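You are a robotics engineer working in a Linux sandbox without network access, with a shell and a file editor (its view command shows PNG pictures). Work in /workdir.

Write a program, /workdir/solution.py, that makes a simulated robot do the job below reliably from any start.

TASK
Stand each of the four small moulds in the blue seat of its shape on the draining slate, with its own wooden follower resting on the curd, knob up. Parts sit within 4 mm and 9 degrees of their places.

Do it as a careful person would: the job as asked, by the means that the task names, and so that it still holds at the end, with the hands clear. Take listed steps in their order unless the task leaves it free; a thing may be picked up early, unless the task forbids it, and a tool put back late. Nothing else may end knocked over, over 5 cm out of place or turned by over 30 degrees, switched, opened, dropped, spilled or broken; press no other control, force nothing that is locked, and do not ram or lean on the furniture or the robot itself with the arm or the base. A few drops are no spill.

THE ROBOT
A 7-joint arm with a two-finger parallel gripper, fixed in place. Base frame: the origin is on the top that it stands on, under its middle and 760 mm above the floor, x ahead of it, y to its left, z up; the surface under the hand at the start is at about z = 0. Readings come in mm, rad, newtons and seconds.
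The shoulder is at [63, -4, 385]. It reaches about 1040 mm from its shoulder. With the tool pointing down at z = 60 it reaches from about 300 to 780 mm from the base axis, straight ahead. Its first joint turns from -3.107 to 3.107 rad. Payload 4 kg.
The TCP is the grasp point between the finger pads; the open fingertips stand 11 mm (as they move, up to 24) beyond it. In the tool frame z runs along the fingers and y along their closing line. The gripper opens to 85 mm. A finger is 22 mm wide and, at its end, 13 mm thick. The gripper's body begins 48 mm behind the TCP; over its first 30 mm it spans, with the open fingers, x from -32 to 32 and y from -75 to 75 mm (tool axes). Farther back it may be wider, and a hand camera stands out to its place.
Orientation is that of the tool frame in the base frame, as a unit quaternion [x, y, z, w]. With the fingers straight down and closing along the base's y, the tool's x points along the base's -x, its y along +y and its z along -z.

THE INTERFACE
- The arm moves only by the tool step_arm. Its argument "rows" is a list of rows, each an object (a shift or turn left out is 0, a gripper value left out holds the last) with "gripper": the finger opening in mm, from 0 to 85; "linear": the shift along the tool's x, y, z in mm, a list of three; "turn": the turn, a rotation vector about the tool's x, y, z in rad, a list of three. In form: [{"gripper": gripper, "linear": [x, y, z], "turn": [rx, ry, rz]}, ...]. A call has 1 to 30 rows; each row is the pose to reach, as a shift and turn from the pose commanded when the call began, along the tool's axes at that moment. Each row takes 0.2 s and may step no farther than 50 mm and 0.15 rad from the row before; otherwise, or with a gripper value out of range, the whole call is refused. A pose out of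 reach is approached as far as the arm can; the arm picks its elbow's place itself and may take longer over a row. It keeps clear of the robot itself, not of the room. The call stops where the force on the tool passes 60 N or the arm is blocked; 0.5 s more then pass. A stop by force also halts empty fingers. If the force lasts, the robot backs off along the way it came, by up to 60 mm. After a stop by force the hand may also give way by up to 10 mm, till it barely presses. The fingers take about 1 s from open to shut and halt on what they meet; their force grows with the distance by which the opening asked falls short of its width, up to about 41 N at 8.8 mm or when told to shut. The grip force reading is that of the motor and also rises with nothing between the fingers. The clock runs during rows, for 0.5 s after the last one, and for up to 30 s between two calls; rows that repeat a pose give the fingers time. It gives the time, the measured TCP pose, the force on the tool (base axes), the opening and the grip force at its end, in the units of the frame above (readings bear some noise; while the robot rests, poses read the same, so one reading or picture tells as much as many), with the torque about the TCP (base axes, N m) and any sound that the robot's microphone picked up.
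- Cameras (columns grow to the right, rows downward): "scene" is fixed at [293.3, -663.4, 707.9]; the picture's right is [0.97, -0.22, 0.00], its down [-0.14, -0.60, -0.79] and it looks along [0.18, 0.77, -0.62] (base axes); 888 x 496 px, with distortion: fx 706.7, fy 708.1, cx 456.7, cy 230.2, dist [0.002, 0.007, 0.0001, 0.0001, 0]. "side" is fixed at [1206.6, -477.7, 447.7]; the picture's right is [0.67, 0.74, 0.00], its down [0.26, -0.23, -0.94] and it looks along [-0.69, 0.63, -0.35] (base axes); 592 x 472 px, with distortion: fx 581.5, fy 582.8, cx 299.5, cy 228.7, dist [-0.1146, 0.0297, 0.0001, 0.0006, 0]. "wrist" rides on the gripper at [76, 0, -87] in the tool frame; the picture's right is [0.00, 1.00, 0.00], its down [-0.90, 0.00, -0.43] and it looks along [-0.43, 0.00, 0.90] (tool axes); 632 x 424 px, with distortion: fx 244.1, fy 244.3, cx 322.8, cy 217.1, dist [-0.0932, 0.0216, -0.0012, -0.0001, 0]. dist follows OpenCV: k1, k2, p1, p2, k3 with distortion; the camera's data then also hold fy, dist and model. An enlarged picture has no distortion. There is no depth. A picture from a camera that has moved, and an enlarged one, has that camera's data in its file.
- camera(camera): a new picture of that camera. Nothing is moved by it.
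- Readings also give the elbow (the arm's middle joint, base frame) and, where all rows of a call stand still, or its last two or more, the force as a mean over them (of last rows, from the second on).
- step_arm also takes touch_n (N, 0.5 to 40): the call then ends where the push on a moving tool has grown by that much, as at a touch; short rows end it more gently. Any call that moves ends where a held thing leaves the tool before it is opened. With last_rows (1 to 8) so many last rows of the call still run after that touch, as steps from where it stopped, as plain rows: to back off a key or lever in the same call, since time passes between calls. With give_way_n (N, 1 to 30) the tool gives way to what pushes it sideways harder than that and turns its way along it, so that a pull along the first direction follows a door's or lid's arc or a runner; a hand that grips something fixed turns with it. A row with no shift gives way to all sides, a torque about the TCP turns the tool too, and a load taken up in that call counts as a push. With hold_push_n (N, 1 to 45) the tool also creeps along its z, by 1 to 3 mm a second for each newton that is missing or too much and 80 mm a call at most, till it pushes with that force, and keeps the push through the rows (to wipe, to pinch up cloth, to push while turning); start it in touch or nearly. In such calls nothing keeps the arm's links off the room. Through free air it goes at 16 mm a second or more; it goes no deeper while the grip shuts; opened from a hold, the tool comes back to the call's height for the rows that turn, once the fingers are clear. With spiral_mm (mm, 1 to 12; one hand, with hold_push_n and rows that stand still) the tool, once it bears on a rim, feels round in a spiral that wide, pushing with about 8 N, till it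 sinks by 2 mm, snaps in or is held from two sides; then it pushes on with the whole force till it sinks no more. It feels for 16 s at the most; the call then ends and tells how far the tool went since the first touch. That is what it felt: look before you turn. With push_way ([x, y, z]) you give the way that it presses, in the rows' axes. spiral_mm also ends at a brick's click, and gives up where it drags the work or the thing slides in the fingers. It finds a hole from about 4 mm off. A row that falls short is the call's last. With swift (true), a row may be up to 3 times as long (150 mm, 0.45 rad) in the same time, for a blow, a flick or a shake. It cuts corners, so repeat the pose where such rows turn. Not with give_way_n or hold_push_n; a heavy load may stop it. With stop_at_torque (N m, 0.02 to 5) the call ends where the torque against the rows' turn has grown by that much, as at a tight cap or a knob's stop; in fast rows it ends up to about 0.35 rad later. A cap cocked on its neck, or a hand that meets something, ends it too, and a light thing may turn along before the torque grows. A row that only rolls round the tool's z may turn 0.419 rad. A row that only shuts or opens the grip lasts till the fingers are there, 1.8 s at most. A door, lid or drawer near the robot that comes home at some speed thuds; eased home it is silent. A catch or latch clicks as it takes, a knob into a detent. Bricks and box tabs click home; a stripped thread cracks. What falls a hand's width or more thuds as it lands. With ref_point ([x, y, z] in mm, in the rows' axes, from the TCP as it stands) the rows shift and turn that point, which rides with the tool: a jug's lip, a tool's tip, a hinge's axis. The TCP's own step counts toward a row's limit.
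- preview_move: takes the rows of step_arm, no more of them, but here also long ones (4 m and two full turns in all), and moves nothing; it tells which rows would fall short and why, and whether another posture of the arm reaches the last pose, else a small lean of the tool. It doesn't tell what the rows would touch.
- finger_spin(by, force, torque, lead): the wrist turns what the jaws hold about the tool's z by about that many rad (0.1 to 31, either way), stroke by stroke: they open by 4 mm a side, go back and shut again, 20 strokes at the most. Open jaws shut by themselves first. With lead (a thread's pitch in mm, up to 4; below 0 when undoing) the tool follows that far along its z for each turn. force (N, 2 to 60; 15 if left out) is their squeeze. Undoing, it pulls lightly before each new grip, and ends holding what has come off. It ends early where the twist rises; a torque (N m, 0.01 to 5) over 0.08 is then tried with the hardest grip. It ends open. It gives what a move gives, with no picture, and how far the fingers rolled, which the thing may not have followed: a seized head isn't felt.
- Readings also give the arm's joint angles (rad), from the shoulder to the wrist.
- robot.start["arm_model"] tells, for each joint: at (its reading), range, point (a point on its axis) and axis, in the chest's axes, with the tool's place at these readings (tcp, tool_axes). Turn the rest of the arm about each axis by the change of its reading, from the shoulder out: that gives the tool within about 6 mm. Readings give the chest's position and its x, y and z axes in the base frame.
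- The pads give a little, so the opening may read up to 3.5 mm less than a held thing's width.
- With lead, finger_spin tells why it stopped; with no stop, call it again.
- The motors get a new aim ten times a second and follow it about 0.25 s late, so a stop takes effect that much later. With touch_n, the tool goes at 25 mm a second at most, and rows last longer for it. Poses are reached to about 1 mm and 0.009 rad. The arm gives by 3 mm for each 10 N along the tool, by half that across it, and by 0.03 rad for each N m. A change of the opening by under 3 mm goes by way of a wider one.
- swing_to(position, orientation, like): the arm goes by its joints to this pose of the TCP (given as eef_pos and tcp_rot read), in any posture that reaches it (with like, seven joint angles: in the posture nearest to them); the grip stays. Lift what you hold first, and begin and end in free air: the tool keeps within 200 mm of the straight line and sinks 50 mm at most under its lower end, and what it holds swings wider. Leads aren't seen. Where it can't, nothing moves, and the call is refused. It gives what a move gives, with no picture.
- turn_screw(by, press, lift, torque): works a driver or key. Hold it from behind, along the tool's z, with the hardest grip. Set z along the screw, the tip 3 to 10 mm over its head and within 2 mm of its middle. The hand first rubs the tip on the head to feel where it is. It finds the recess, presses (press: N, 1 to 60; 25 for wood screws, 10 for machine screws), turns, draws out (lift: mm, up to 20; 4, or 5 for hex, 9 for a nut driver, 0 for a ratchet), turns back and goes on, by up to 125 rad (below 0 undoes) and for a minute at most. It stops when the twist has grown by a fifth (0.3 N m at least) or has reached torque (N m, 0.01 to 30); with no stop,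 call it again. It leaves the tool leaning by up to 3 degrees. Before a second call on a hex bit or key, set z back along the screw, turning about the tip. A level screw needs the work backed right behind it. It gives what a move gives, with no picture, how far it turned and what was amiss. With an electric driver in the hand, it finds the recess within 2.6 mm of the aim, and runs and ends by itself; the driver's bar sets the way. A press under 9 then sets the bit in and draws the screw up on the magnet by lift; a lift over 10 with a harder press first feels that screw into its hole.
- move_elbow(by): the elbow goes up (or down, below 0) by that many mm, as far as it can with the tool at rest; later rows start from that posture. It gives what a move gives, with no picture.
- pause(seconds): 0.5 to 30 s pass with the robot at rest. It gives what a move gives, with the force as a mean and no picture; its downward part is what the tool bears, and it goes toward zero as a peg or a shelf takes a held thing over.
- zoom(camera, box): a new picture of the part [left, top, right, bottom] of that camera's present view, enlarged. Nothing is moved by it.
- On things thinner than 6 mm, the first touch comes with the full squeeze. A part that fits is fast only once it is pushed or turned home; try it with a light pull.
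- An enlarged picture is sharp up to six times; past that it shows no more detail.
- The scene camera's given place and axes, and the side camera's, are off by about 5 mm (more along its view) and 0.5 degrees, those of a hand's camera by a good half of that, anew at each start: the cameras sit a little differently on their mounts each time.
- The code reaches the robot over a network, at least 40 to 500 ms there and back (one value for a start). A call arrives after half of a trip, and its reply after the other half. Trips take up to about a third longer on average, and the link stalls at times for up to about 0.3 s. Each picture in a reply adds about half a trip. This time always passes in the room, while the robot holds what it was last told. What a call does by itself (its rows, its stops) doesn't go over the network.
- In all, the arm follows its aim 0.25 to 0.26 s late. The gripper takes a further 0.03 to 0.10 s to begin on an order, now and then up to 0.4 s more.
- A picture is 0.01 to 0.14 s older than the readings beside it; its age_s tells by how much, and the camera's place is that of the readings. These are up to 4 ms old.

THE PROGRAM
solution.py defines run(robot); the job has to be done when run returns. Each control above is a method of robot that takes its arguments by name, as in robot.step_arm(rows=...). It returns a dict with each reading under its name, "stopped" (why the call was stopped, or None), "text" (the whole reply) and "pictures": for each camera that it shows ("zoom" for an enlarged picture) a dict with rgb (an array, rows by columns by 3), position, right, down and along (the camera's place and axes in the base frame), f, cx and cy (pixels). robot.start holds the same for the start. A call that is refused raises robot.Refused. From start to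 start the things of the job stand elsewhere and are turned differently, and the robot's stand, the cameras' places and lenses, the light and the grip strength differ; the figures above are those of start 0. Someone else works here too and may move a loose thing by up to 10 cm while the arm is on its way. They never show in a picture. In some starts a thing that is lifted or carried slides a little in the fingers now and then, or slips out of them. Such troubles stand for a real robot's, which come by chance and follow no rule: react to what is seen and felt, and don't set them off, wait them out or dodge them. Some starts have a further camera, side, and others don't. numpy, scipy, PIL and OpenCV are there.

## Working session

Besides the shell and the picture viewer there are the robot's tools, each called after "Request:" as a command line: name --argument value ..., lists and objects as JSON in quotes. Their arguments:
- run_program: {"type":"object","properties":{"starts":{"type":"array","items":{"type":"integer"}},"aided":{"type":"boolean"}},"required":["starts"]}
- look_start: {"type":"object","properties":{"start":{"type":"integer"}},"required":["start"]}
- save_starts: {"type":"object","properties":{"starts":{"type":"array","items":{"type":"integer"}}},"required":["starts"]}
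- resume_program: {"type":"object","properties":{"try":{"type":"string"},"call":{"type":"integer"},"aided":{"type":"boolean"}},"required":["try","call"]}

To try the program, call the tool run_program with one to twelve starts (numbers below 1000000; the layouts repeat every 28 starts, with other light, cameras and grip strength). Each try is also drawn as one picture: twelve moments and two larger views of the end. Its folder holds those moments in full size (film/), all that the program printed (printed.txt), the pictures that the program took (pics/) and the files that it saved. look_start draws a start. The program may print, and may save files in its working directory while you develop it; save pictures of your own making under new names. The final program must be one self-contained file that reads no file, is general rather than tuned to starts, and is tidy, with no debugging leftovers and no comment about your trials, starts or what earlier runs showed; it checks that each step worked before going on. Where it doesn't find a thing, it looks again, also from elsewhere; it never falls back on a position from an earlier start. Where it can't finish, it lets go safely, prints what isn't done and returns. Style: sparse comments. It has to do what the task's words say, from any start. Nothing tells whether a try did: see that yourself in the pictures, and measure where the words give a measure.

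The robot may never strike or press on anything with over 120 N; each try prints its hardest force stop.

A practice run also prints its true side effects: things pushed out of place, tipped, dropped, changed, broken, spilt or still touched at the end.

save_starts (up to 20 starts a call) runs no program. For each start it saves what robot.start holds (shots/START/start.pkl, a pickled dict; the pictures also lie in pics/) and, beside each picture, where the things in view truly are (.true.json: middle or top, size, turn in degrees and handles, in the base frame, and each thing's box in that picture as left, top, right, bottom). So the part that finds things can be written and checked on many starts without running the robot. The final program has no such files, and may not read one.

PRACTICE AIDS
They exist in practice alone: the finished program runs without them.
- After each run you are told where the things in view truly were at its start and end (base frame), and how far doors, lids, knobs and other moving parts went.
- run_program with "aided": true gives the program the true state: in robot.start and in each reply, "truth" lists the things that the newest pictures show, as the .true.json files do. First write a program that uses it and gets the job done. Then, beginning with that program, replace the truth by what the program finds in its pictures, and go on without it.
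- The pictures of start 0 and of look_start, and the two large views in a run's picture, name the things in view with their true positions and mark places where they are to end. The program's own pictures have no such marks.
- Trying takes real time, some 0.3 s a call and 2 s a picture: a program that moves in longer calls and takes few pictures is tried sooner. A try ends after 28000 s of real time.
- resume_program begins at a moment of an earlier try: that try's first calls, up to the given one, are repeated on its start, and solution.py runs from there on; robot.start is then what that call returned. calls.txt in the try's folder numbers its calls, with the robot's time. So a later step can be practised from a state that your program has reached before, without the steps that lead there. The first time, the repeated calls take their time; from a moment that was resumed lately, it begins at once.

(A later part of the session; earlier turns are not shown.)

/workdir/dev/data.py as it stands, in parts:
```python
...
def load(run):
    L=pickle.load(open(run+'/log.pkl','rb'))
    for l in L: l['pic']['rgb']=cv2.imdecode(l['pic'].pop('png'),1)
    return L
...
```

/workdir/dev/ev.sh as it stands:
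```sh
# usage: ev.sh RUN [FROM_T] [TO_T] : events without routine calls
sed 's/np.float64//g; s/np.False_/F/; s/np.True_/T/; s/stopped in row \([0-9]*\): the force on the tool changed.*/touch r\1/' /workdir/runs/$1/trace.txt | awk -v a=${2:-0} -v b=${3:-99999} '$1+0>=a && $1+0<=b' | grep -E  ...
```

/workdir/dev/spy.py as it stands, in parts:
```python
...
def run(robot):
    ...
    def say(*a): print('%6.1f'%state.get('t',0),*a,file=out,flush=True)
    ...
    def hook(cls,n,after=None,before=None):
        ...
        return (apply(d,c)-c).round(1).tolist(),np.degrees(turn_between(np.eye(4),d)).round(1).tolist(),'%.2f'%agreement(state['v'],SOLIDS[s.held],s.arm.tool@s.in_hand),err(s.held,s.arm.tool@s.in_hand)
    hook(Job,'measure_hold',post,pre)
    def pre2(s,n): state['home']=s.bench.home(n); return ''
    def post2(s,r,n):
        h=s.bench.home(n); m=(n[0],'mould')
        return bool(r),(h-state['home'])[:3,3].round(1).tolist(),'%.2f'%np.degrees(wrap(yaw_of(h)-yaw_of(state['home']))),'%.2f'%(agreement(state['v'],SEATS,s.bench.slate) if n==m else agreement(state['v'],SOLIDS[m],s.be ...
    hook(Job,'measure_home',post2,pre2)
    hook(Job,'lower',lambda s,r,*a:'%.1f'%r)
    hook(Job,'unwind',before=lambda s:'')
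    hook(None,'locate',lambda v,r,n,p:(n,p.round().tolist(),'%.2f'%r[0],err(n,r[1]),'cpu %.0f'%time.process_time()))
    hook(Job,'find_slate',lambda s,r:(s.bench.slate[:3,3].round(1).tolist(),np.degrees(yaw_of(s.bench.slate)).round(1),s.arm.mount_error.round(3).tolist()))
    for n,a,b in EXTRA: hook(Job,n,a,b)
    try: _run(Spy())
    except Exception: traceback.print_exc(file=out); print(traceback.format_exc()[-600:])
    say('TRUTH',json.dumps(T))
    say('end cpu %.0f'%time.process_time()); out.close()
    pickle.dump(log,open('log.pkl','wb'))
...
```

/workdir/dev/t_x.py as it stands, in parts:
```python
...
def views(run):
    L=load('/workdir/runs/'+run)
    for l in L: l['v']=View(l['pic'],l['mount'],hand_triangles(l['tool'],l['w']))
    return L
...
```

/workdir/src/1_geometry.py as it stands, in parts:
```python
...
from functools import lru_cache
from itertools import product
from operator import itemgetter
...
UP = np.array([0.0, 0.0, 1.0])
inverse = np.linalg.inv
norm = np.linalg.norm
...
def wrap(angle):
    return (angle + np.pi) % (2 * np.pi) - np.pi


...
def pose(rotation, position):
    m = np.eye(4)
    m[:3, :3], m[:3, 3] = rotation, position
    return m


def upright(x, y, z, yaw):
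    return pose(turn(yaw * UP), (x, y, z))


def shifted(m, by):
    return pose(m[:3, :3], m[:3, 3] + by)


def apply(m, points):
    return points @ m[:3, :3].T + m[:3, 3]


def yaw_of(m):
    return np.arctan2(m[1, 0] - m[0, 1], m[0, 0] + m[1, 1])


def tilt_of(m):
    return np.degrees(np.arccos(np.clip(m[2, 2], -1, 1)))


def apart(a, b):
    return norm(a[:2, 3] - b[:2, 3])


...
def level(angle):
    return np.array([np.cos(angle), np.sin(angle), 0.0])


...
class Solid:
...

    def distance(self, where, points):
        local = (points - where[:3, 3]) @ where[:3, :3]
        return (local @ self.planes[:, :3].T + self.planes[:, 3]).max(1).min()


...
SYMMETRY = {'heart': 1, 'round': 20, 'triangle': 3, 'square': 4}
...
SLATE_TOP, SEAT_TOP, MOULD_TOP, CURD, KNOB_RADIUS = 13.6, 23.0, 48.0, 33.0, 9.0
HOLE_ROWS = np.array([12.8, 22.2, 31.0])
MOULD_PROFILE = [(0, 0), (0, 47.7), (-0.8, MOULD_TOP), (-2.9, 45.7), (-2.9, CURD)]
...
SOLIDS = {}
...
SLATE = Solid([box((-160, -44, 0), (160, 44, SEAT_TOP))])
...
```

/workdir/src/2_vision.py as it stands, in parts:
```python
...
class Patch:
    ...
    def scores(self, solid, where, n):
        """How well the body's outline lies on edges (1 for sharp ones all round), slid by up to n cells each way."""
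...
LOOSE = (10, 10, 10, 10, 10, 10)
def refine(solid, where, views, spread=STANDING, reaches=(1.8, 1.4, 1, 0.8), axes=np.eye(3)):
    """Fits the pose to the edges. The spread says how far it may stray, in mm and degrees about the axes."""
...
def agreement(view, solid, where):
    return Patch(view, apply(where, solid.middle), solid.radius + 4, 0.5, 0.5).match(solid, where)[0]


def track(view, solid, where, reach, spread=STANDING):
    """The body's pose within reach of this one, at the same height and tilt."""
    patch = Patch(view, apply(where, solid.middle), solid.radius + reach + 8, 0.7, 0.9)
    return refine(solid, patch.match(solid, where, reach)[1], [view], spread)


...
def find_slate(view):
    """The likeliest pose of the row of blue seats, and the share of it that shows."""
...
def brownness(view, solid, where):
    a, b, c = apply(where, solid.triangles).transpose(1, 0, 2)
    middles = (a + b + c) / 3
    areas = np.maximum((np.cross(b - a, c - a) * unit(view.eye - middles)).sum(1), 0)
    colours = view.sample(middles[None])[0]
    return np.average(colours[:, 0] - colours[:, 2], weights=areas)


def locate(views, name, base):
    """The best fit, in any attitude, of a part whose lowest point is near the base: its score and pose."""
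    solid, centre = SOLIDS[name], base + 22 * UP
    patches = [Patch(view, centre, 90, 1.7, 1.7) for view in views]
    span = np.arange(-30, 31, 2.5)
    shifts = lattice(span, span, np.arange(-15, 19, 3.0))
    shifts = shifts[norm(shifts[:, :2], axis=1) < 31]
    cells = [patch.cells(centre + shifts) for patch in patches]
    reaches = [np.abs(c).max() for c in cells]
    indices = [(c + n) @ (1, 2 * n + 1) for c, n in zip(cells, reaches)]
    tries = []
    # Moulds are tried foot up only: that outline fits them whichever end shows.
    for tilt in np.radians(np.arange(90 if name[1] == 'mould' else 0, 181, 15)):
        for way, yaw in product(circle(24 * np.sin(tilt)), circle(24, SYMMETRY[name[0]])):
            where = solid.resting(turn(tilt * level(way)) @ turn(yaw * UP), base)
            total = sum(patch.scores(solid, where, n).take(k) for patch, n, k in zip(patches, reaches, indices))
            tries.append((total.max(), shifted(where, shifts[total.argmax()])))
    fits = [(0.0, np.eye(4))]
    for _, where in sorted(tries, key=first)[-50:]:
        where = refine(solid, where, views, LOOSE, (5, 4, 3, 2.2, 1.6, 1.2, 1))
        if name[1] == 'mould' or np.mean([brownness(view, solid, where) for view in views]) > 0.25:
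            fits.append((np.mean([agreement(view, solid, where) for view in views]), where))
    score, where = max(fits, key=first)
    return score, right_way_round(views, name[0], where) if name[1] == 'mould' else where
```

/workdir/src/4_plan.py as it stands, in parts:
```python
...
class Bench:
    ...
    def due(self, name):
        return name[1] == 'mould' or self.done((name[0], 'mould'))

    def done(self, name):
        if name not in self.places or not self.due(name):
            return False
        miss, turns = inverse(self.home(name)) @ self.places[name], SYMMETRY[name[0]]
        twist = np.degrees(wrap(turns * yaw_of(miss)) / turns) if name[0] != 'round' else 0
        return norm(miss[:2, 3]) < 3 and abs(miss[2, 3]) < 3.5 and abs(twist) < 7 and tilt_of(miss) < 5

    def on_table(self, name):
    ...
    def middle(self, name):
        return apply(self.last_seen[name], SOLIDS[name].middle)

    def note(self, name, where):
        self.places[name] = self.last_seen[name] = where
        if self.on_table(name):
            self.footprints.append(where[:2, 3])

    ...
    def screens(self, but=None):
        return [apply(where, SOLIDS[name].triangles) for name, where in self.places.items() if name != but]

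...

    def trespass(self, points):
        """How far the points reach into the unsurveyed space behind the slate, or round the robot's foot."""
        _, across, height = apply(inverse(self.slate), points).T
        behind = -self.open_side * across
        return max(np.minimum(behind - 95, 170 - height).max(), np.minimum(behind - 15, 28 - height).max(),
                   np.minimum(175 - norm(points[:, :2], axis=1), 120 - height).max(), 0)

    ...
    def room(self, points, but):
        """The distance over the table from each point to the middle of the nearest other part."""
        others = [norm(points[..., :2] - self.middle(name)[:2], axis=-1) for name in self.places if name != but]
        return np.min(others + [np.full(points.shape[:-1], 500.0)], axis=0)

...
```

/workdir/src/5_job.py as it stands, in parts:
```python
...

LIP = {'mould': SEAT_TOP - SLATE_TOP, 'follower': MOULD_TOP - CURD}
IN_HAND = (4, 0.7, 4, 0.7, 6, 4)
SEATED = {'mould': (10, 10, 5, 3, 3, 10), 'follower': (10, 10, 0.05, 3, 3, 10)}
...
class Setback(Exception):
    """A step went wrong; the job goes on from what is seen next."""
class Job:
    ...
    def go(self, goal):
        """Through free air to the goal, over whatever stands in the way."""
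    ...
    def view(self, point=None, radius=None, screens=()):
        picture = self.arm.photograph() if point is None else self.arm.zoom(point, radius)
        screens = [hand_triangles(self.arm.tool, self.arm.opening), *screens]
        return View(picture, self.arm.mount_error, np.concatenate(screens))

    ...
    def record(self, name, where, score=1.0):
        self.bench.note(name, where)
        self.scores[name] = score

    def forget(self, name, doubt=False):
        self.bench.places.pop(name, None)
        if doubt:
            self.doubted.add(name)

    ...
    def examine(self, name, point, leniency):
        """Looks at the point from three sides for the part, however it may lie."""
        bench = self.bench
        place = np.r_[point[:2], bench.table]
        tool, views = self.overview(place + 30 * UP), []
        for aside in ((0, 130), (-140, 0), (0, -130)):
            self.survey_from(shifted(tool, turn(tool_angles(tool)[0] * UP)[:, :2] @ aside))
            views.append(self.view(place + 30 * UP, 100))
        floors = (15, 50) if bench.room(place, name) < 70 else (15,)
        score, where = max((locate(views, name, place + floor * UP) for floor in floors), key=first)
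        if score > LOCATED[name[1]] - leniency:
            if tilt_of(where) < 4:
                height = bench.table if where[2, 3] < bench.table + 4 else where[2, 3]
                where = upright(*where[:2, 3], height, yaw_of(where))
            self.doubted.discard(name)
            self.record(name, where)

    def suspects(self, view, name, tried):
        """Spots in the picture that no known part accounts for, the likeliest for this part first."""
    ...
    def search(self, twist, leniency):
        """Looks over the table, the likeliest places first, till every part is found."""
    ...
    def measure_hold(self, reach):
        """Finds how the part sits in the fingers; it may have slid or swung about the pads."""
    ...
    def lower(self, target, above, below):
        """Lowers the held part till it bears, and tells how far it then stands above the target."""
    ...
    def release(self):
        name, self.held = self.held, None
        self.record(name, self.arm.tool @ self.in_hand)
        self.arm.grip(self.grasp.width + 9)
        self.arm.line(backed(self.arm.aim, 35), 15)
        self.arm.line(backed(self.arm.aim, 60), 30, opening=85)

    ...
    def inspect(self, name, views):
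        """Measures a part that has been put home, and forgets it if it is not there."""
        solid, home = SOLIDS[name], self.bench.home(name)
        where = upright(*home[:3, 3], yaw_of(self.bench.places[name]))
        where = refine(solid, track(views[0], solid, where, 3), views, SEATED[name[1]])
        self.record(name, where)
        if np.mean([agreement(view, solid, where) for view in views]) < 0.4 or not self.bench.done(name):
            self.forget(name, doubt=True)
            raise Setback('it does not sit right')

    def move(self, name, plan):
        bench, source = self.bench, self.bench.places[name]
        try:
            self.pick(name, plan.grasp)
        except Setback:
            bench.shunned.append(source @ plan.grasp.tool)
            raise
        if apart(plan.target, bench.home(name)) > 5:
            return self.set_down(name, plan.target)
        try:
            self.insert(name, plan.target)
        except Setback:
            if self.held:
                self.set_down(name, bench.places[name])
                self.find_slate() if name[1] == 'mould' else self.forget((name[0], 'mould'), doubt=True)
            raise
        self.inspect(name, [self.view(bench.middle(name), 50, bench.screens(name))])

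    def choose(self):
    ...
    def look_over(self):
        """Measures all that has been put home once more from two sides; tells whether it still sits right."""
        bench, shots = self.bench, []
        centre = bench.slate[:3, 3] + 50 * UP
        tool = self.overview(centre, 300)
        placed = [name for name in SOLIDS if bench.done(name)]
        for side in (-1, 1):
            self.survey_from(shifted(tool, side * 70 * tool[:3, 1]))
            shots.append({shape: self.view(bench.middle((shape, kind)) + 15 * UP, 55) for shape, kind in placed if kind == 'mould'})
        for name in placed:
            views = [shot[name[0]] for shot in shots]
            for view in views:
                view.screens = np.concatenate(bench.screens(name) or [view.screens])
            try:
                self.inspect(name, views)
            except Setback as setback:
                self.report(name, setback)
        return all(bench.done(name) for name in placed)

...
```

```bash
cd /workdir && cat > dev/s1.py <<'E'
import re,glob,sys,json,numpy as np
for d in sorted(glob.glob('/workdir/runs/%s_start*'%sys.argv[1])):
    L=open(d+'/trace.txt').read().replace('np.float64','').splitlines()
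    out=[];cur=None
    for l in L:
        m=re.search(r"move < \(\('(\w+)', '(\w+)'\)",l)
        if m: cur=[m[1][0]+m[2][0]]; out.append(cur)
        m=re.search(r"lower > (.*)",l)
        if m: cur.append(m[1])
        m=re.search(r"move ! Setback\('(.*)'",l)
        if m: cur.append({'it slipped out of the fingers':'SLIP','it has been moved':'MOVED'}.get(m[1],m[1][:16].replace(' ','_')))
    print(d.split('_start')[1],' | '.join(' '.join(c) for c in out[:20]))
E
python3 dev/s1.py 013; tail -2 runs/013_start1/trace.txt | head -1 | cut -c1-2500
```

```text
1 hm 0.5 | tm 0.1 | rm -1.0 | sm 0.6 | sf -0.3 | rf -1.6 | tf -0.9 | hf 15.2 -2.8
10 tm -0.2 | sm 0.2 | hm 0.3 | rm 0.5 | sf -1.0 | rf -0.6 | tf 0.0 | hf -2.5
11 sm 0.2 | tm -0.4 | hm -0.2 | rm 0.1 | sf -1.2 | tf -0.1 | rf -0.8 | hf SLIP | hf the_fingers_did_ | hf 13.6 2.2
15 sm 0.4 | tm SLIP | tm 0.2 | rm 0.8 | hm 0.5 | sf 0.6 | rf -0.3 | tf 0.5 | hf -0.4
16 tm 0.9 | rm it_is_not_where_ | sm 0.3 | hm SLIP | hm 1.1 | rm 0.6 | sf 0.5 | rf -0.1 | tf -0.1 | hf 0.5
17 tm SLIP | sm 0.6 | tm SLIP | rm 0.2 | hm 0.4 | tm 0.2 | rf -0.5 | sf 0.2 | tf -3.3 | hf SLIP | hf -0.7
18 sm 1.2 | tm 1.5 | hm 1.1 | rm 1.2 | tf -0.8 | sf -0.8 | rf 1.3 it_does_not_sit_ | rm 1.0 | rf MOVED | rf it_is_not_where_ | rm 0.9 | hf -0.9 | rf the_fingers_did_ | rf the_fingers_did_ | rf the_fingers_did_ | rf there_is_no_room | rf the_fingers_did_
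19 rm 0.1 | sm 0.1 | hm 0.2 | tm 0.5 | sf 2.8 | rf -0.6 | tf -0.5 | hf 0.1
26 tm 0.0 | sm -0.2 | rm 0.5 | hm 0.1 | hm 0.9 | sf 0.6 | rf 4.2 | tf -0.6 | hf 0.1
3 tm -0.1 | sm -0.1 | hm SLIP | hm 0.4 | rm 0.2 | rf -1.1 | sf 0.9 | tf SLIP | hf 1.0 | tf -0.3 | sf MOVED | sf MOVED | sf MOVED | sf it_is_not_where_ | sf the_fingers_did_ | sf the_fingers_did_ | sf MOVED
4 sm 0.6 | tm SLIP | tm -0.2 | rm -1.2 | hm SLIP | hm -0.1 | sf 1.2 | rf -0.5 | tf -0.9 | hf 0.1
8 sm 0.1 | rm it_is_not_where_ | tm 0.2 | rm 0.1 | hm -0.1 | tf -0.7 | sf -0.5 | rf 1.0 | hf -0.7
 300.4 TRUTH {"heart mould": {"name": "heart mould", "centre": [618.0, 104.0, 38.0], "size": [57.0, 56.0, 48.0], "yaw": 134.0, "tilt": 0, "foot_top_z": [14.0, 62.0], "t": 300.4}, "heart follower": {"name": "heart follower", "centre": [619.0, 104.0, 67.0], "size": [49.0, 48.0, 39.0], "yaw": 135.0, "tilt": 0, "foot_top_z": [47.0, 86.0], "t": 300.4}, "round mould": {"name": "round mould", "centre": [561.0, 158.0, 38.0], "size": [56.0, 56.0, 48.0], "yaw": 72.0, "tilt": 0, "foot_top_z": [14.0, 62.0], "t": 300.4}, "round follower": {"name": "round follower", "centre": [561.0, 158.0, 67.0], "size": [48.0, 48.0, 39.0], "yaw": -163.0, "tilt": 0, "foot_top_z": [47.0, 86.0], "t": 300.4}, "triangle mould": {"name": "triangle mould", "centre": [509.0, 213.0, 38.0], "size": [55.0, 50.0, 48.0], "yaw": -105.0, "tilt": 0, "foot_top_z": [14.0, 62.0], "t": 300.4}, "triangle follower": {"name": "triangle follower", "centre": [511.0, 213.0, 67.0], "size": [46.0, 42.0, 39.0], "yaw": -106.0, "tilt": 0, "foot_top_z": [47.0, 86.0], "t": 300.4}, "square mould": {"name": "square mould", "centre": [449.0, 271.0, 38.0], "size": [51.0, 51.0, 48.0], "yaw": 135.0, "tilt": 0, "foot_top_z": [14.0, 62.0], "t": 300.4}, "square follower": {"name": "square follower",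 "centre": [450.0, 271.0, 67.0], "size": [43.0, 43.0, 39.0], "yaw": -45.0, "tilt": 0, "foot_top_z": [47.0, 86.0], "t": 300.4}, "paper cup of salt": {"name": "paper cup of salt", "centre": [16.0, 436.0, 40.0], "size": [112.0, 112.0, 80.0], "yaw": -125.0, "tilt": 0, "foot_top_z": [0.0, 80.0], "t": 247.9}, "wooden board": {"name": "wooden board", "centre": [215.0, 220.0, 15.0], "size": [200.0, 300.0, 30.0], "yaw": 151.0, "tilt": 0, "foot_top_z": [0.0, 30.0], "t": 300.4}, "dough scraper": {"name": "dough scraper", "centre": [5.0, 262.0, 9.0], "size": [131.0, 148.0, 19.0], "yaw": 132.0, "tilt": 0, "foot_top_z": [0.0, 19.0], "t": 247.9}, "kitchen scale tare button": {"name": "kitchen scale tare button", "centre": [397.0, 177.0, 19.0], "handles": [[397.0, 177.0, 21.0]], "moves": "slides", "axis": [0.0, 0.0, -1.0], "now": -0.0, "shut_open": [0.0, 2.0], "t": 300.4}, "steel dish": {"name": "steel dish", "centre": [-65.0, 593.0, 16.0], "size": [148.0, 148.0, 33.0], "yaw": 135.0, "tilt": 0, "foot_top_z": [0.0, 33.0], "t": 247.9}, "draining slate": {"name": "draining slate", "centre": [532.0, 186.0, 12.0], "size": [320.0, 88.0, 23.0], "yaw": 135.0, "tilt": 0, "foot_top_z": [0.0, 23.0], "t": 300.4}, "kitchen scale": {"name": "kitchen scale", "ce
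```

```bash
cd /workdir/dev && cat > s2.py <<'E'
import pickle,glob,sys,numpy as np
for d in sorted(glob.glob('/workdir/runs/01[0-3]_start*')):
    try: L=pickle.load(open(d+'/log.pkl','rb'))
    except Exception as e: print(d,'no log'); continue
    last={}; out=[]; lastheld={}
    for l in L:
        if l.get('held'): lastheld[' '.join(l['held'])]=l['t']
        for n,t in l['T'].items():
            if 'centre' not in t: continue
            c=np.array(t['centre'],float)
            if n in last and t['t']>last[n][1]:
                dd=np.linalg.norm(c-last[n][0])
                if dd>3 and not (n in lastheld and lastheld[n]>=last[n][1]) : out.append('%s %.0f@%.0f-%.0f z%.0f'%(n,dd,last[n][1],t['t'],last[n][0][2]))
            last[n]=(c,t['t'])
    print(d[14:],'; '.join(out[:7]))
E
python3 s2.py
```

```text
010_start0 dough scraper 45@172-178 z9; dough scraper 45@178-207 z6; dough scraper 45@217-219 z9
010_start2 dough scraper 45@65-73 z9; dough scraper 45@82-134 z6; dough scraper 45@148-151 z9; dough scraper 45@158-194 z6
011_start1 ricotta basket 131@89-94 z36; ricotta basket 131@94-117 z36; ricotta basket 131@125-132 z36; ricotta basket 131@156-188 z36; ricotta basket 131@230-240 z36; ricotta basket 131@240-268 z36; ricotta basket 131@274-281 z36
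011_start11 dough scraper 45@82-143 z9; dough scraper 45@164-214 z6; dough scraper 45@261-310 z9; dough scraper 45@340-386 z6; dough scraper 45@430-469 z9; dough scraper 45@509-599 z6; dough scraper 45@599-627 z9
011_start12 dough scraper 45@75-101 z9; dough scraper 45@130-147 z6; dough scraper 45@196-230 z9; dough scraper 45@259-277 z6; dough scraper 45@326-356 z9; dough scraper 45@366-393 z6; dough scraper 45@440-470 z9
011_start13 dough scraper 45@80-111 z9; dough scraper 45@148-183 z6; dough scraper 45@224-252 z9; dough scraper 45@284-360 z6; dough scraper 45@360-388 z9; dough scraper 45@411-432 z6; dough scraper 45@844-848 z9
011_start14 ricotta basket 130@31-35 z36; ricotta basket 130@35-93 z36; dough scraper 45@65-100 z9; dough scraper 45@122-128 z6; dough scraper 45@198-230 z9; dough scraper 45@252-257 z6; dough scraper 45@327-358 z9
011_start21 dough scraper 45@99-113 z9; dough scraper 45@139-156 z6
011_start26 dough scraper 45@79-96 z9; dough scraper 45@136-163 z6; square mould 200@180-196 z24; dough scraper 45@203-217 z9; dough scraper 45@248-284 z6; dough scraper 45@284-304 z9; dough scraper 45@304-354 z6
011_start3 dough scraper 45@0-120 z9; dough scraper 45@126-145 z6; dough scraper 45@182-260 z9; dough scraper 45@266-273 z6; dough scraper 45@316-378 z9; dough scraper 45@378-383 z6; dough scraper 45@383-390 z9
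011_start5 dough scraper 45@1-62 z6; dough scraper 45@62-68 z9; round mould 65@68-70 z24; round mould 13@70-76 z24; dough scraper 45@70-76 z6; dough scraper 45@159-164 z9; dough scraper 45@172-251 z6
011_start6 ricotta basket 130@31-36 z36; ricotta basket 130@36-44 z36; dough scraper 45@76-110 z9; dough scraper 45@110-116 z6; dough scraper 45@137-142 z9; dough scraper 45@149-206 z6
011_start7 dough scraper 45@95-100 z9; dough scraper 45@135-177 z6; dough scraper 45@230-263 z9; dough scraper 45@275-299 z6; dough scraper 45@328-347 z9; dough scraper 45@399-447 z6; dough scraper 45@447-480 z9
011_start9 ricotta basket 130@31-36 z36; ricotta basket 130@36-45 z36; dough scraper 45@266-484 z9; dough scraper 45@486-498 z6
012_start0 triangle mould 62@105-119 z24; triangle mould 106@162-182 z29; dough scraper 45@95-190 z6; triangle mould 125@224-244 z18; square mould 177@256-271 z24
012_start12 dough scraper 45@81-97 z9; square mould 106@107-122 z24; dough scraper 45@97-118 z6
012_start2 triangle mould 84@111-114 z24; dough scraper 45@130-133 z9; round mould 347@133-153 z24; round mould 323@183-216 z38; dough scraper 45@139-203 z6; round mould 12@247-274 z28; triangle mould 237@288-308 z24
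012_start5 triangle mould 246@60-77 z24; triangle follower 4@60-77 z20; square follower 4@60-77 z20; dough scraper 45@1-82 z6; triangle mould 276@122-145 z25; triangle mould 79@214-244 z24; square mould 254@287-303 z24
013_start1 dough scraper 45@1-76 z9; dough scraper 45@76-135 z6; dough scraper 45@190-196 z9; dough scraper 45@198-206 z6
013_start10 dough scraper 45@126-132 z9; dough scraper 45@161-195 z6
013_start11 
013_start15 triangle mould 72@81-94 z24; dough scraper 45@169-174 z9; dough scraper 45@174-203 z6; dough scraper 45@237-242 z9
013_start16 dough scraper 45@105-143 z6; round mould 72@143-146 z24; dough scraper 45@186-192 z9; heart mould 8@195-210 z24; dough scraper 45@195-206 z6; dough scraper 45@206-220 z9; dough scraper 45@304-340 z6
013_start17 triangle mould 38@80-94 z24; dough scraper 45@120-122 z9; dough scraper 45@122-131 z6; triangle mould 9@145-159 z24; heart follower 299@348-364 z20
013_start18 dough scraper 45@89-142 z9; dough scraper 45@193-202 z6; round mould 291@286-305 z38; round follower 292@286-305 z67; ricotta basket 131@406-409 z36; ricotta basket 131@409-426 z36; ricotta basket 131@434-457 z36
013_start19 dough scraper 45@236-238 z9
013_start26 dough scraper 45@72-121 z6; heart mould 182@169-193 z24; dough scraper 45@252-282 z9
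013_start3 dough scraper 45@150-235 z9; dough scraper 45@242-296 z6; triangle follower 12@309-321 z20; dough scraper 45@465-468 z9; dough scraper 45@468-481 z6
013_start4 triangle mould 46@108-120 z24; heart mould 138@201-215 z24
013_start8 round mould 86@112-115 z24; dough scraper 45@266-298 z9
```

```bash
cd /workdir && cp -r src dev/src_v2 && python3 - <<'E'
import re
def sub(f,a,b):
    s=open(f).read(); assert s.count(a)==1,(f,a,s.count(a)); open(f,'w').write(s.replace(a,b))
g,v,p,j='src/1_geometry.py','src/2_vision.py','src/4_plan.py','src/5_job.py'
sub(g,'''    def distance(self, where, points):
        local = (points - where[:3, 3]) @ where[:3, :3]
        return (local @ self.planes[:, :3].T + self.planes[:, 3]).max(1).min()
''','''    def distance(self, where, points, top=np.inf):
        """From the nearest of the points to the body's hull, cut off at this height; below 0 inside."""
        local = (points - where[:3, 3]) @ where[:3, :3]
        return np.maximum((local @ self.planes[:, :3].T + self.planes[:, 3]).max(1), local[:, 2] - top).min()
''')
sub(v,'''def locate(views, name, base):
    """The best fit, in any attitude, of a part whose lowest point is near the base: its score and pose."""
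''','''def locate(views, name, base, overlap):
    """The best fit, in any attitude, of a part whose lowest point is near the base: its score and pose."""
''')
sub(v,'''    for _, where in sorted(tries, key=first)[-50:]:
        where = refine(solid, where, views, LOOSE, (5, 4, 3, 2.2, 1.6, 1.2, 1))
        if name[1] == 'mould' or np.mean([brownness(view, solid, where) for view in views]) > 0.25:
            fits.append((np.mean([agreement(view, solid, where) for view in views]), where))
''','''    possible = (where for _, where in sorted(tries, key=first, reverse=True) if overlap(name, where) < 9)
    for where in islice(possible, 50):
        where = refine(solid, where, views, LOOSE, (5, 4, 3, 2.2, 1.6, 1.2, 1))
        coloured = name[1] == 'mould' or np.mean([brownness(view, solid, where) for view in views]) > 0.25
        if coloured and overlap(name, where) < 6:
            fits.append((np.mean([agreement(view, solid, where) for view in views]), where))
''')
sub(g,'from itertools import product','from itertools import islice, product')
sub(p,'''    def done(self, name):
        if name not in self.places or not self.due(name):
            return False
        miss, turns = inverse(self.home(name)) @ self.places[name], SYMMETRY[name[0]]
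        twist = np.degrees(wrap(turns * yaw_of(miss)) / turns) if name[0] != 'round' else 0
        return norm(miss[:2, 3]) < 3 and abs(miss[2, 3]) < 3.5 and abs(twist) < 7 and tilt_of(miss) < 5
''','''    def at_home(self, name, where):
        """A part that is level and down inside its rim has only about a millimetre of play, so height and tilt decide."""
        miss, turns = inverse(self.home(name)) @ where, SYMMETRY[name[0]]
        twist = np.degrees(wrap(turns * yaw_of(miss)) / turns)
        level_and_down = abs(miss[2, 3]) < 0.4 * LIP[name[1]] and tilt_of(miss) < 0.55 * LIP[name[1]]
        return self.due(name) and level_and_down and norm(miss[:2, 3]) < 5.5 and abs(twist) < 10

    def done(self, name):
        return name in self.places and self.at_home(name, self.places[name])
''')
sub(p,'''    def trespass(self, points):
''','''    def overlap(self, name, where):
        """How deep the part would be sunk in the table, the slate or a mould's curd."""
        points = apply(where, SOLIDS[name].vertices)
        gaps = [SOLIDS[other].distance(place, points, CURD) for other, place in self.places.items()
                if other != name and other[1] == 'mould']
        return -min(points[:, 2].min() - self.table, SLATE.distance(self.slate, points, SLATE_TOP), *gaps)

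    def trespass(self, points):
''')
sub(g,'''HOLE_ROWS =''','''LIP = {'mould': SEAT_TOP - SLATE_TOP, 'follower': MOULD_TOP - CURD}
HOLE_ROWS =''')
sub(j,'''LIP = {'mould': SEAT_TOP - SLATE_TOP, 'follower': MOULD_TOP - CURD}
''','')
sub(j,'''            views.append(self.view(place + 30 * UP, 100))
        floors = (15, 50) if bench.room(place, name) < 70 else (15,)
        score, where = max((locate(views, name, place + floor * UP) for floor in floors), key=first)
''','''            views.append(self.view(place + 30 * UP, 100, bench.screens(name)))
        if apart(bench.home(name), upright(*place, 0)) < 30 and self.inspect(name, views):
            return
        floors = (15, 50) if bench.room(place, name) < 70 else (15,)
        score, where = max((locate(views, name, place + floor * UP, bench.overlap) for floor in floors), key=first)
''')
sub(j,'''            self.doubted.discard(name)
            self.record(name, where)

    def suspects''','''            self.record(name, where)

    def suspects''')
sub(j,'''        self.bench.note(name, where)
        self.scores[name] = score
''','''        self.bench.note(name, where)
        self.scores[name] = score
        self.doubted.discard(name)
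''')
sub(j,'''        """Measures a part that has been put home, and forgets it if it is not there."""
        solid, home = SOLIDS[name], self.bench.home(name)
        where = upright(*home[:3, 3], yaw_of(self.bench.places[name]))
        where = refine(solid, track(views[0], solid, where, 3), views, SEATED[name[1]])
        self.record(name, where)
        if np.mean([agreement(view, solid, where) for view in views]) < 0.4 or not self.bench.done(name):
            self.forget(name, doubt=True)
            raise Setback('it does not sit right')
''','''        """Tells whether the pictures show the part in its home, and records it if they do."""
        solid, home = SOLIDS[name], self.bench.home(name)
        where = refine(solid, track(views[0], solid, upright(*home[:3, 3], yaw_of(home)), 3), views, SEATED[name[1]])
        score = np.mean([agreement(view, solid, where) for view in views])
        seated = score > 0.4 and self.bench.at_home(name, where)
        if seated:
            self.record(name, where)
        return seated

    def confirm(self, name, views):
        """Makes sure that the part is in its home, with a closer look if the pictures leave a doubt."""
        if not (views and self.inspect(name, views)):
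            self.forget(name, doubt=True)
            self.examine(name, self.bench.home(name)[:3, 3], 0)
        if not self.bench.done(name):
            raise Setback('it does not sit right')
''')
sub(j,'''                self.find_slate() if name[1] == 'mould' else self.forget((name[0], 'mould'), doubt=True)
            raise
        self.inspect(name, [self.view(bench.middle(name), 50, bench.screens(name))])
''','''                if name[1] == 'mould':
                    self.find_slate()
                else:
                    self.confirm((name[0], 'mould'), [])
            raise
        self.confirm(name, [self.view(bench.middle(name), 50, bench.screens(name))])
''')
sub(j,'''                self.inspect(name, views)
            except''','''                self.confirm(name, views)
            except''')
E
cat > dev/askew.py <<'E'
_insert2=Job.insert
ASKEW=set()
def _sab2(self,name,target):
    rng=np.random.default_rng(abs(int(self.arm.robot.start['eef_pos'][0]*1000+self.arm.robot.start['pictures']['wrist']['f']*1e4))+list(SOLIDS).index(name))
    if name in ASKEW or rng.random()>0.75: return _insert2(self,name,target)
    ASKEW.add(name); lip=LIP[name[1]]
    self.go(shifted(target,(lip+18)*UP)@inverse(self.in_hand)); self.measure_hold(4)
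    mode=rng.choice(['shift','shift','yaw']) if name[0]!='round' else 'shift'
    d=rng.uniform(4,15) if mode=='shift' else rng.uniform(0,3); y=rng.uniform(-8,8) if mode=='shift' else rng.choice([-1,1])*rng.uniform(10,30)
    w=shifted(target@upright(0,0,0,np.radians(y)),d*level(rng.uniform(0,7)))
    self.go(shifted(w,(lip+12)*UP)@inverse(self.in_hand))
    r=self.lower(w,lip+6,7)
    say('DROP askew',name,mode,round(d,1),round(y),round(r,1))
    self.release()
Job.insert=_sab2
E
python3 - <<'E'
f='/workdir/dev/spy.py'; s=open(f).read()
s=s.replace("lambda v,r,n,p:(n,p.round()","lambda v,r,n,p,o:(n,p.round()")
s=s.replace("    hook(Job,'unwind'","""    def insp(s,r,n,views):
        solid,home=SOLIDS[n],s.bench.home(n)
        w=refine(solid,track(views[0],solid,upright(*home[:3,3],yaw_of(home)),3),views,SEATED[n[1]]); m=inverse(home)@w; t=T.get(' '.join(n),{})
        return '%s %s %s %s miss %s tilt %.1f | true z %s tilt %s'%('-'.join(n),len(views),bool(r),np.round([agreement(v,solid,w) for v in views],2).tolist(),m[:3,3].round(1).tolist(),tilt_of(m),t.get('centre',[0]*3)[2],t.get('tilt'))
    hook(Job,'inspect',insp)
    hook(Job,'unwind'""")
open(f,'w').write(s)
f='/workdir/dev/ev.sh'; s=open(f).read(); s=s.replace("record > inspect","inspect >"); open(f,'w').write(s)
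E
sed -i 's/|inspect >/| inspect >/' dev/ev.sh; sh dev/build.sh spy askew && python3 -c "import solution" && echo ok
```

```text
ok
```

Request:
run_program --starts '[6,7,9,13,14,20]' --aided true

```text
start 6: the program ran to its end; ended at 716 s after 322 calls; force stops 0; side effects: none; picture: runs/014_start6/film.png
truly, at the start (base frame, mm): heart mould middle [713.0, -32.0, 24.0], turned 158.0 degrees; heart follower middle [496.0, -15.0, 20.0], turned -136.0 degrees; round mould middle [382.0, -114.0, 24.0], turned 82.0 degrees; round follower middle [535.0, 70.0, 20.0], turned -9.0 degrees; triangle mould middle [827.0, -13.0, 24.0], turned 130.0 degrees; triangle follower middle [612.0, 31.0, 20.0], turned 144.0 degrees; square mould middle [507.0, -98.0, 24.0], turned -3.0 degrees; square follower middle [367.0, -9.0, 20.0], turned -84.0 degrees; kitchen scale tare button middle [655.0, -244.0, 19.0], slid to -0.0 (shut 0.0, open 2.0); wooden board middle [497.0, -342.0, 15.0], turned -164.0 degrees; draining slate middle [745.0, -142.0, 12.0], turned -180.0 degrees; kitchen scale middle [710.0, -330.0, 9.0], turned 180.0 degrees
truly, at the end (base frame, mm): heart mould middle [869.0, -131.0, 46.0], turned 171.0 degrees; heart follower middle [863.0, -136.0, 73.0], turned 171.0 degrees; round mould middle [785.0, -142.0, 38.0], turned 162.0 degrees; round follower middle [786.0, -142.0, 67.0], turned -51.0 degrees; triangle mould middle [705.0, -146.0, 38.0], turned -178.0 degrees; triangle follower middle [706.0, -145.0, 67.0], turned -178.0 degrees; square mould middle [627.0, -142.0, 38.0], turned -2.0 degrees; square follower middle [627.0, -141.0, 67.0], turned -92.0 degrees; measuring jug middle [920.0, -300.0, 73.0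], turned 20.0 degrees; kitchen scale middle [710.0, -330.0, 9.0], turned 180.0 degrees; kitchen scale tare button middle [655.0, -244.0, 19.0], slid to -0.0 (shut 0.0, open 2.0); draining slate middle [745.0, -142.0, 12.0], turned -180.0 degrees; ricotta basket middle [935.0, -470.0, 36.0], turned 180.0 degrees; dial thermometer middle [842.0, -596.0, 6.0], turned -80.0 degrees; ladle middle [1170.0, -265.0, 44.0], turned -178.0 degrees; wooden board middle [497.0, -342.0, 15.0], turned -164.0 degrees
truly, parts that move: kitchen scale tare button slides from 0 (shut) to 2 (open) mm: -0 at the start, -0 to -0 on the way, -0 at the end
square mould: it does not sit right
heart follower: it does not sit right
triangle follower: it does not sit right
square follower: it does not sit right
triangle follower: it is not where it was
heart follower: it slipped out of the fingers
triangle follower: it does not sit right
Not done: heart follower

start 7: the program ran to its end; ended at 467 s after 222 calls; force stops 0; side effects: none; picture: runs/014_start7/film.png
truly, at the start (base frame, mm): heart mould middle [463.0, 54.0, 24.0], turned -102.0 degrees; heart follower middle [494.0, 134.0, 20.0], turned 161.0 degrees; round mould middle [332.0, 74.0, 24.0], turned 29.0 degrees; round follower middle [318.0, -16.0, 20.0], turned 139.0 degrees; triangle mould middle [598.0, 135.0, 24.0], turned 104.0 degrees; triangle follower middle [755.0, 123.0, 20.0], turned 114.0 degrees; square mould middle [578.0, 35.0, 24.0], turned 136.0 degrees; square follower middle [712.0, 16.0, 20.0], turned -23.0 degrees; wooden board middle [397.0, -292.0, 15.0], turned -164.0 degrees; dough scraper middle [218.0, -411.0, 9.0], turned 177.0 degrees; kitchen scale tare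 button middle [555.0, -194.0, 19.0], slid to -0.0 (shut 0.0, open 2.0); kitchen scale middle [610.0, -280.0, 9.0], turned 180.0 degrees; dough scraper middle [176.0, -427.0, 6.0], turned 0.0 degrees; paper cup of salt middle [103.0, -281.0, 40.0], turned -80.0 degrees; teaspoon middle [550.0, -620.0, 7.0], turned -96.0 degrees; dial thermometer middle [742.0, -546.0, 6.0], turned -80.0 degrees
truly, at the end (base frame, mm): heart mould middle [763.0, -90.0, 38.0], turned -180.0 degrees; heart follower middle [764.0, -91.0, 67.0], turned -179.0 degrees; round mould middle [685.0, -92.0, 38.0], turned 18.0 degrees; round follower middle [686.0, -91.0, 67.0], turned 144.0 degrees; triangle mould middle [602.0, -90.0, 38.0], turned 60.0 degrees; triangle follower middle [601.0, -91.0, 67.0], turned 59.0 degrees; square mould middle [527.0, -92.0, 38.0], turned 90.0 degrees; square follower middle [527.0, -91.0, 67.0], turned 0.0 degrees; kitchen scale tare button middle [555.0, -194.0, 19.0], slid to -0.0 (shut 0.0, open 2.0); draining slate middle [645.0, -92.0, 12.0], turned 180.0 degrees; kitchen scale middle [610.0, -280.0, 9.0], turned 180.0 degrees; measuring jug middle [820.0, -250.0, 73.0], turned 20.0 degrees; wooden board middle [397.0, -292.0, 15.0], turned -164.0 degrees; dial thermometer middle [742.0, -546.0, 6.0], turned -80.0 degrees; ricotta basket middle [835.0, -420.0, 36.0], turned 180.0 degrees
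truly, parts that move: kitchen scale tare button slides from 0 (shut) to 2 (open) mm: -0 at the start, -0 to -0 on the way, -0 at the end
triangle mould: it does not sit right
triangle follower: it is not where it was
triangle follower: it does not sit right
All moulds and followers are in place.

start 9: the program ran to its end; ended at 1347 s after 568 calls; force stops 0; side effects: none; picture: runs/014_start9/film.png
truly, at the start (base frame, mm): heart mould middle [511.0, 29.0, 24.0], turned 4.0 degrees; heart follower middle [497.0, -119.0, 20.0], turned -56.0 degrees; round mould middle [361.0, 63.0, 24.0], turned -15.0 degrees; round follower middle [751.0, 77.0, 20.0], turned -176.0 degrees; triangle mould middle [747.0, -38.0, 24.0], turned -102.0 degrees; triangle follower middle [900.0, -21.0, 20.0], turned 170.0 degrees; square mould middle [622.0, -36.0, 24.0], turned -159.0 degrees; square follower middle [666.0, 42.0, 20.0], turned 7.0 degrees; kitchen scale tare button middle [655.0, -244.0, 19.0], slid to -0.0 (shut 0.0, open 2.0); draining slate middle [745.0, -142.0, 12.0], turned -180.0 degrees; wooden board middle [497.0, -342.0, 15.0], turned -164.0 degrees; kitchen scale middle [710.0, -330.0, 9.0], turned 180.0 degrees
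truly, at the end (base frame, mm): heart mould middle [862.0, -139.0, 38.0], turned 180.0 degrees; heart follower middle [862.0, -139.0, 67.0], turned 180.0 degrees; round mould middle [785.0, -142.0, 38.0], turned 32.0 degrees; round follower middle [785.0, -142.0, 67.0], turned 167.0 degrees; triangle mould middle [558.0, 35.0, 24.0], turned -55.0 degrees; triangle follower middle [730.0, -161.0, 26.0], turned -139.0 degrees; square mould middle [626.0, -142.0, 38.0], turned -179.0 degrees; square follower middle [625.0, -142.0, 67.0], turned 1.0 degrees; kitchen scale tare button middle [655.0, -244.0, 19.0], slid to -0.0 (shut 0.0, open 2.0); draining slate middle [745.0, -142.0, 12.0], turned 180.0 degrees; kitchen scale middle [710.0, -330.0, 9.0], turned 180.0 degrees; measuring jug middle [920.0, -300.0, 73.0], turned 20.0 degrees; wooden board middle [497.0, -342.0, 15.0], turned -164.0 degrees; dial thermometer middle [842.0, -596.0, 6.0], turned -80.0 degrees; ricotta basket middle [935.0, -470.0, 36.0], turned 180.0 degrees
truly, parts that move: kitchen scale tare button slides from 0 (shut) to 2 (open) mm: -0 at the start, -0 to -0 on the way, -0 at the end
triangle follower: it does not sit right
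heart follower: the fingers did not get hold of it
heart follower: it does not sit right
triangle follower: it does not sit right
triangle follower: it slipped out of the fingers
heart follower: it does not go in
triangle follower: it does not go in
heart follower: the fingers did not get hold of it
triangle follower: it does not sit right
triangle mould: it slipped out of the fingers
triangle mould: it slipped out of the fingers
heart follower: it does not go in
heart follower: it does not go in
Not done: triangle mould, triangle follower

start 13: the program ran to its end; ended at 1603 s after 653 calls; force stops 0; side effects: none; picture: runs/014_start13/film.png
truly, at the start (base frame, mm): heart mould middle [429.0, -115.0, 24.0], turned 8.0 degrees; heart follower middle [461.0, 61.0, 20.0], turned 42.0 degrees; round mould middle [328.0, -17.0, 24.0], turned 101.0 degrees; round follower middle [721.0, 63.0, 20.0], turned -33.0 degrees; triangle mould middle [711.0, -30.0, 24.0], turned 2.0 degrees; triangle follower middle [602.0, 42.0, 20.0], turned -123.0 degrees; square mould middle [523.0, -36.0, 24.0], turned -174.0 degrees; square follower middle [446.0, -31.0, 20.0], turned -121.0 degrees; wooden board middle [396.0, -342.0, 15.0], turned -164.0 degrees; dough scraper middle [218.0, -461.0, 9.0], turned 177.0 degrees; kitchen scale tare button middle [555.0, -244.0, 19.0], slid to -0.0 (shut 0.0, open 2.0); paper cup of salt middle [103.0, -331.0, 40.0], turned -80.0 degrees; kitchen scale middle [610.0, -330.0, 9.0], turned 180.0 degrees; dough scraper middle [176.0, -477.0, 6.0], turned -1.0 degrees; draining slate middle [645.0, -142.0, 12.0], turned 180.0 degrees
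truly, at the end (base frame, mm): heart mould middle [763.0, -139.0, 38.0], turned 178.0 degrees; heart follower middle [764.0, -140.0, 67.0], turned 177.0 degrees; round mould middle [685.0, -142.0, 38.0], turned 90.0 degrees; round follower middle [686.0, -143.0, 67.0], turned -57.0 degrees; triangle mould middle [609.0, -141.0, 38.0], turned -60.0 degrees; triangle follower middle [606.0, -148.0, 67.0], turned -180.0 degrees; square mould middle [526.0, -142.0, 38.0], turned 178.0 degrees; square follower middle [525.0, -142.0, 67.0], turned -93.0 degrees; kitchen scale tare button middle [555.0, -244.0, 19.0], slid to -0.0 (shut 0.0, open 2.0); draining slate middle [645.0, -142.0, 12.0], turned 180.0 degrees; kitchen scale middle [610.0, -330.0, 9.0], turned 180.0 degrees; measuring jug middle [820.0, -300.0, 73.0], turned 20.0 degrees; wooden board middle [396.0, -342.0, 15.0], turned -164.0 degrees; dial thermometer middle [742.0, -596.0, 6.0], turned -80.0 degrees; ricotta basket middle [835.0, -470.0, 36.0], turned 180.0 degrees
truly, parts that move: kitchen scale tare button slides from 0 (shut) to 2 (open) mm: -0 at the start, -0 to -0 on the way, -0 at the end
triangle mould: it does not sit right
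heart mould: it slipped out of the fingers
round mould: it slipped out of the fingers
triangle follower: it does not sit right
square follower: it does not sit right
heart follower: it slipped out of the fingers
square follower: it does not sit right
square follower: it does not go in
square follower: it does not sit right
square follower: it does not go in
square follower: it does not sit right
square follower: it does not go in
All moulds and followers are in place.

start 14: the program ran to its end; ended at 697 s after 358 calls; force stops 0; side effects: none; picture: runs/014_start14/film.png
truly, at the start (base frame, mm): heart mould middle [555.0, 22.0, 24.0], turned -150.0 degrees; heart follower middle [467.0, 26.0, 20.0], turned 22.0 degrees; round mould middle [320.0, 93.0, 24.0], turned -142.0 degrees; round follower middle [493.0, -69.0, 20.0], turned 25.0 degrees; triangle mould middle [774.0, 13.0, 24.0], turned 162.0 degrees; triangle follower middle [686.0, 103.0, 20.0], turned -150.0 degrees; square mould middle [656.0, 23.0, 24.0], turned -162.0 degrees; square follower middle [527.0, 121.0, 20.0], turned -154.0 degrees
truly, at the end (base frame, mm): heart mould middle [864.0, -90.0, 38.0], turned 180.0 degrees; heart follower middle [863.0, -91.0, 67.0], turned -180.0 degrees; round mould middle [783.0, -93.0, 38.0], turned 89.0 degrees; round follower middle [784.0, -93.0, 67.0], turned 34.0 degrees; triangle mould middle [706.0, -97.0, 38.0], turned 180.0 degrees; triangle follower middle [706.0, -97.0, 67.0], turned 180.0 degrees; square mould middle [626.0, -93.0, 38.0], turned 178.0 degrees; square follower middle [625.0, -94.0, 67.0], turned 178.0 degrees; kitchen scale tare button middle [655.0, -194.0, 19.0], slid to -0.0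 (shut 0.0, open 2.0); draining slate middle [745.0, -92.0, 12.0], turned 180.0 degrees; kitchen scale middle [710.0, -280.0, 9.0], turned 180.0 degrees; measuring jug middle [920.0, -250.0, 73.0], turned 20.0 degrees; wooden board middle [496.0, -292.0, 15.0], turned -164.0 degrees; dial thermometer middle [842.0, -546.0, 6.0], turned -80.0 degrees; ricotta basket middle [935.0, -420.0, 36.0], turned 180.0 degrees
truly, parts that move: kitchen scale tare button slides from 0 (shut) to 2 (open) mm: -0 at the start, -0 to -0 on the way, -0 at the end
triangle follower: it is not where it was
square follower: it does not sit right
round follower: the arm did not get there (fell short)
triangle follower: it does not sit right
heart follower: it does not sit right
square follower: it does not sit right
All moulds and followers are in place.

start 20: the program ran to its end; ended at 427 s after 226 calls; force stops 0; side effects: none; picture: runs/014_start20/film.png
truly, at the start (base frame, mm): heart mould middle [492.0, 0.0, 24.0], turned -112.0 degrees; heart follower middle [506.0, -88.0, 20.0], turned -80.0 degrees; round mould middle [384.0, -28.0, 24.0], turned 98.0 degrees; round follower middle [613.0, 53.0, 20.0], turned 169.0 degrees; triangle mould middle [788.0, -22.0, 24.0], turned -50.0 degrees; triangle follower middle [589.0, -50.0, 20.0], turned 15.0 degrees; square mould middle [667.0, -41.0, 24.0], turned -163.0 degrees; square follower middle [502.0, 81.0, 20.0], turned 21.0 degrees
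truly, at the end (base frame, mm): heart mould middle [862.0, -140.0, 38.0], turned 179.0 degrees; heart follower middle [863.0, -139.0, 67.0], turned 179.0 degrees; round mould middle [784.0, -142.0, 38.0], turned -9.0 degrees; round follower middle [784.0, -143.0, 67.0], turned 155.0 degrees; triangle mould middle [710.0, -140.0, 38.0], turned -61.0 degrees; triangle follower middle [703.0, -140.0, 67.0], turned 60.0 degrees; square mould middle [627.0, -142.0, 38.0], turned 180.0 degrees; square follower middle [628.0, -143.0, 67.0], turned 0.0 degrees; kitchen scale tare button middle [655.0, -244.0, 19.0], slid to -0.0 (shut 0.0, open 2.0); draining slate middle [745.0, -142.0, 12.0], turned 180.0 degrees; kitchen scale middle [710.0, -330.0, 9.0], turned 180.0 degrees; measuring jug middle [920.0, -300.0, 73.0], turned 20.0 degrees; wooden board middle [496.0, -342.0, 15.0], turned -164.0 degrees; dial thermometer middle [842.0, -596.0, 6.0], turned -80.0 degrees; ricotta basket middle [935.0, -470.0, 36.0], turned 180.0 degrees
truly, parts that move: kitchen scale tare button slides from 0 (shut) to 2 (open) mm: -0 at the start, -0 to -0 on the way, -0 at the end
square mould: it does not sit right
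triangle mould: it does not sit right
square follower: it does not sit right
All moulds and followers are in place.
```

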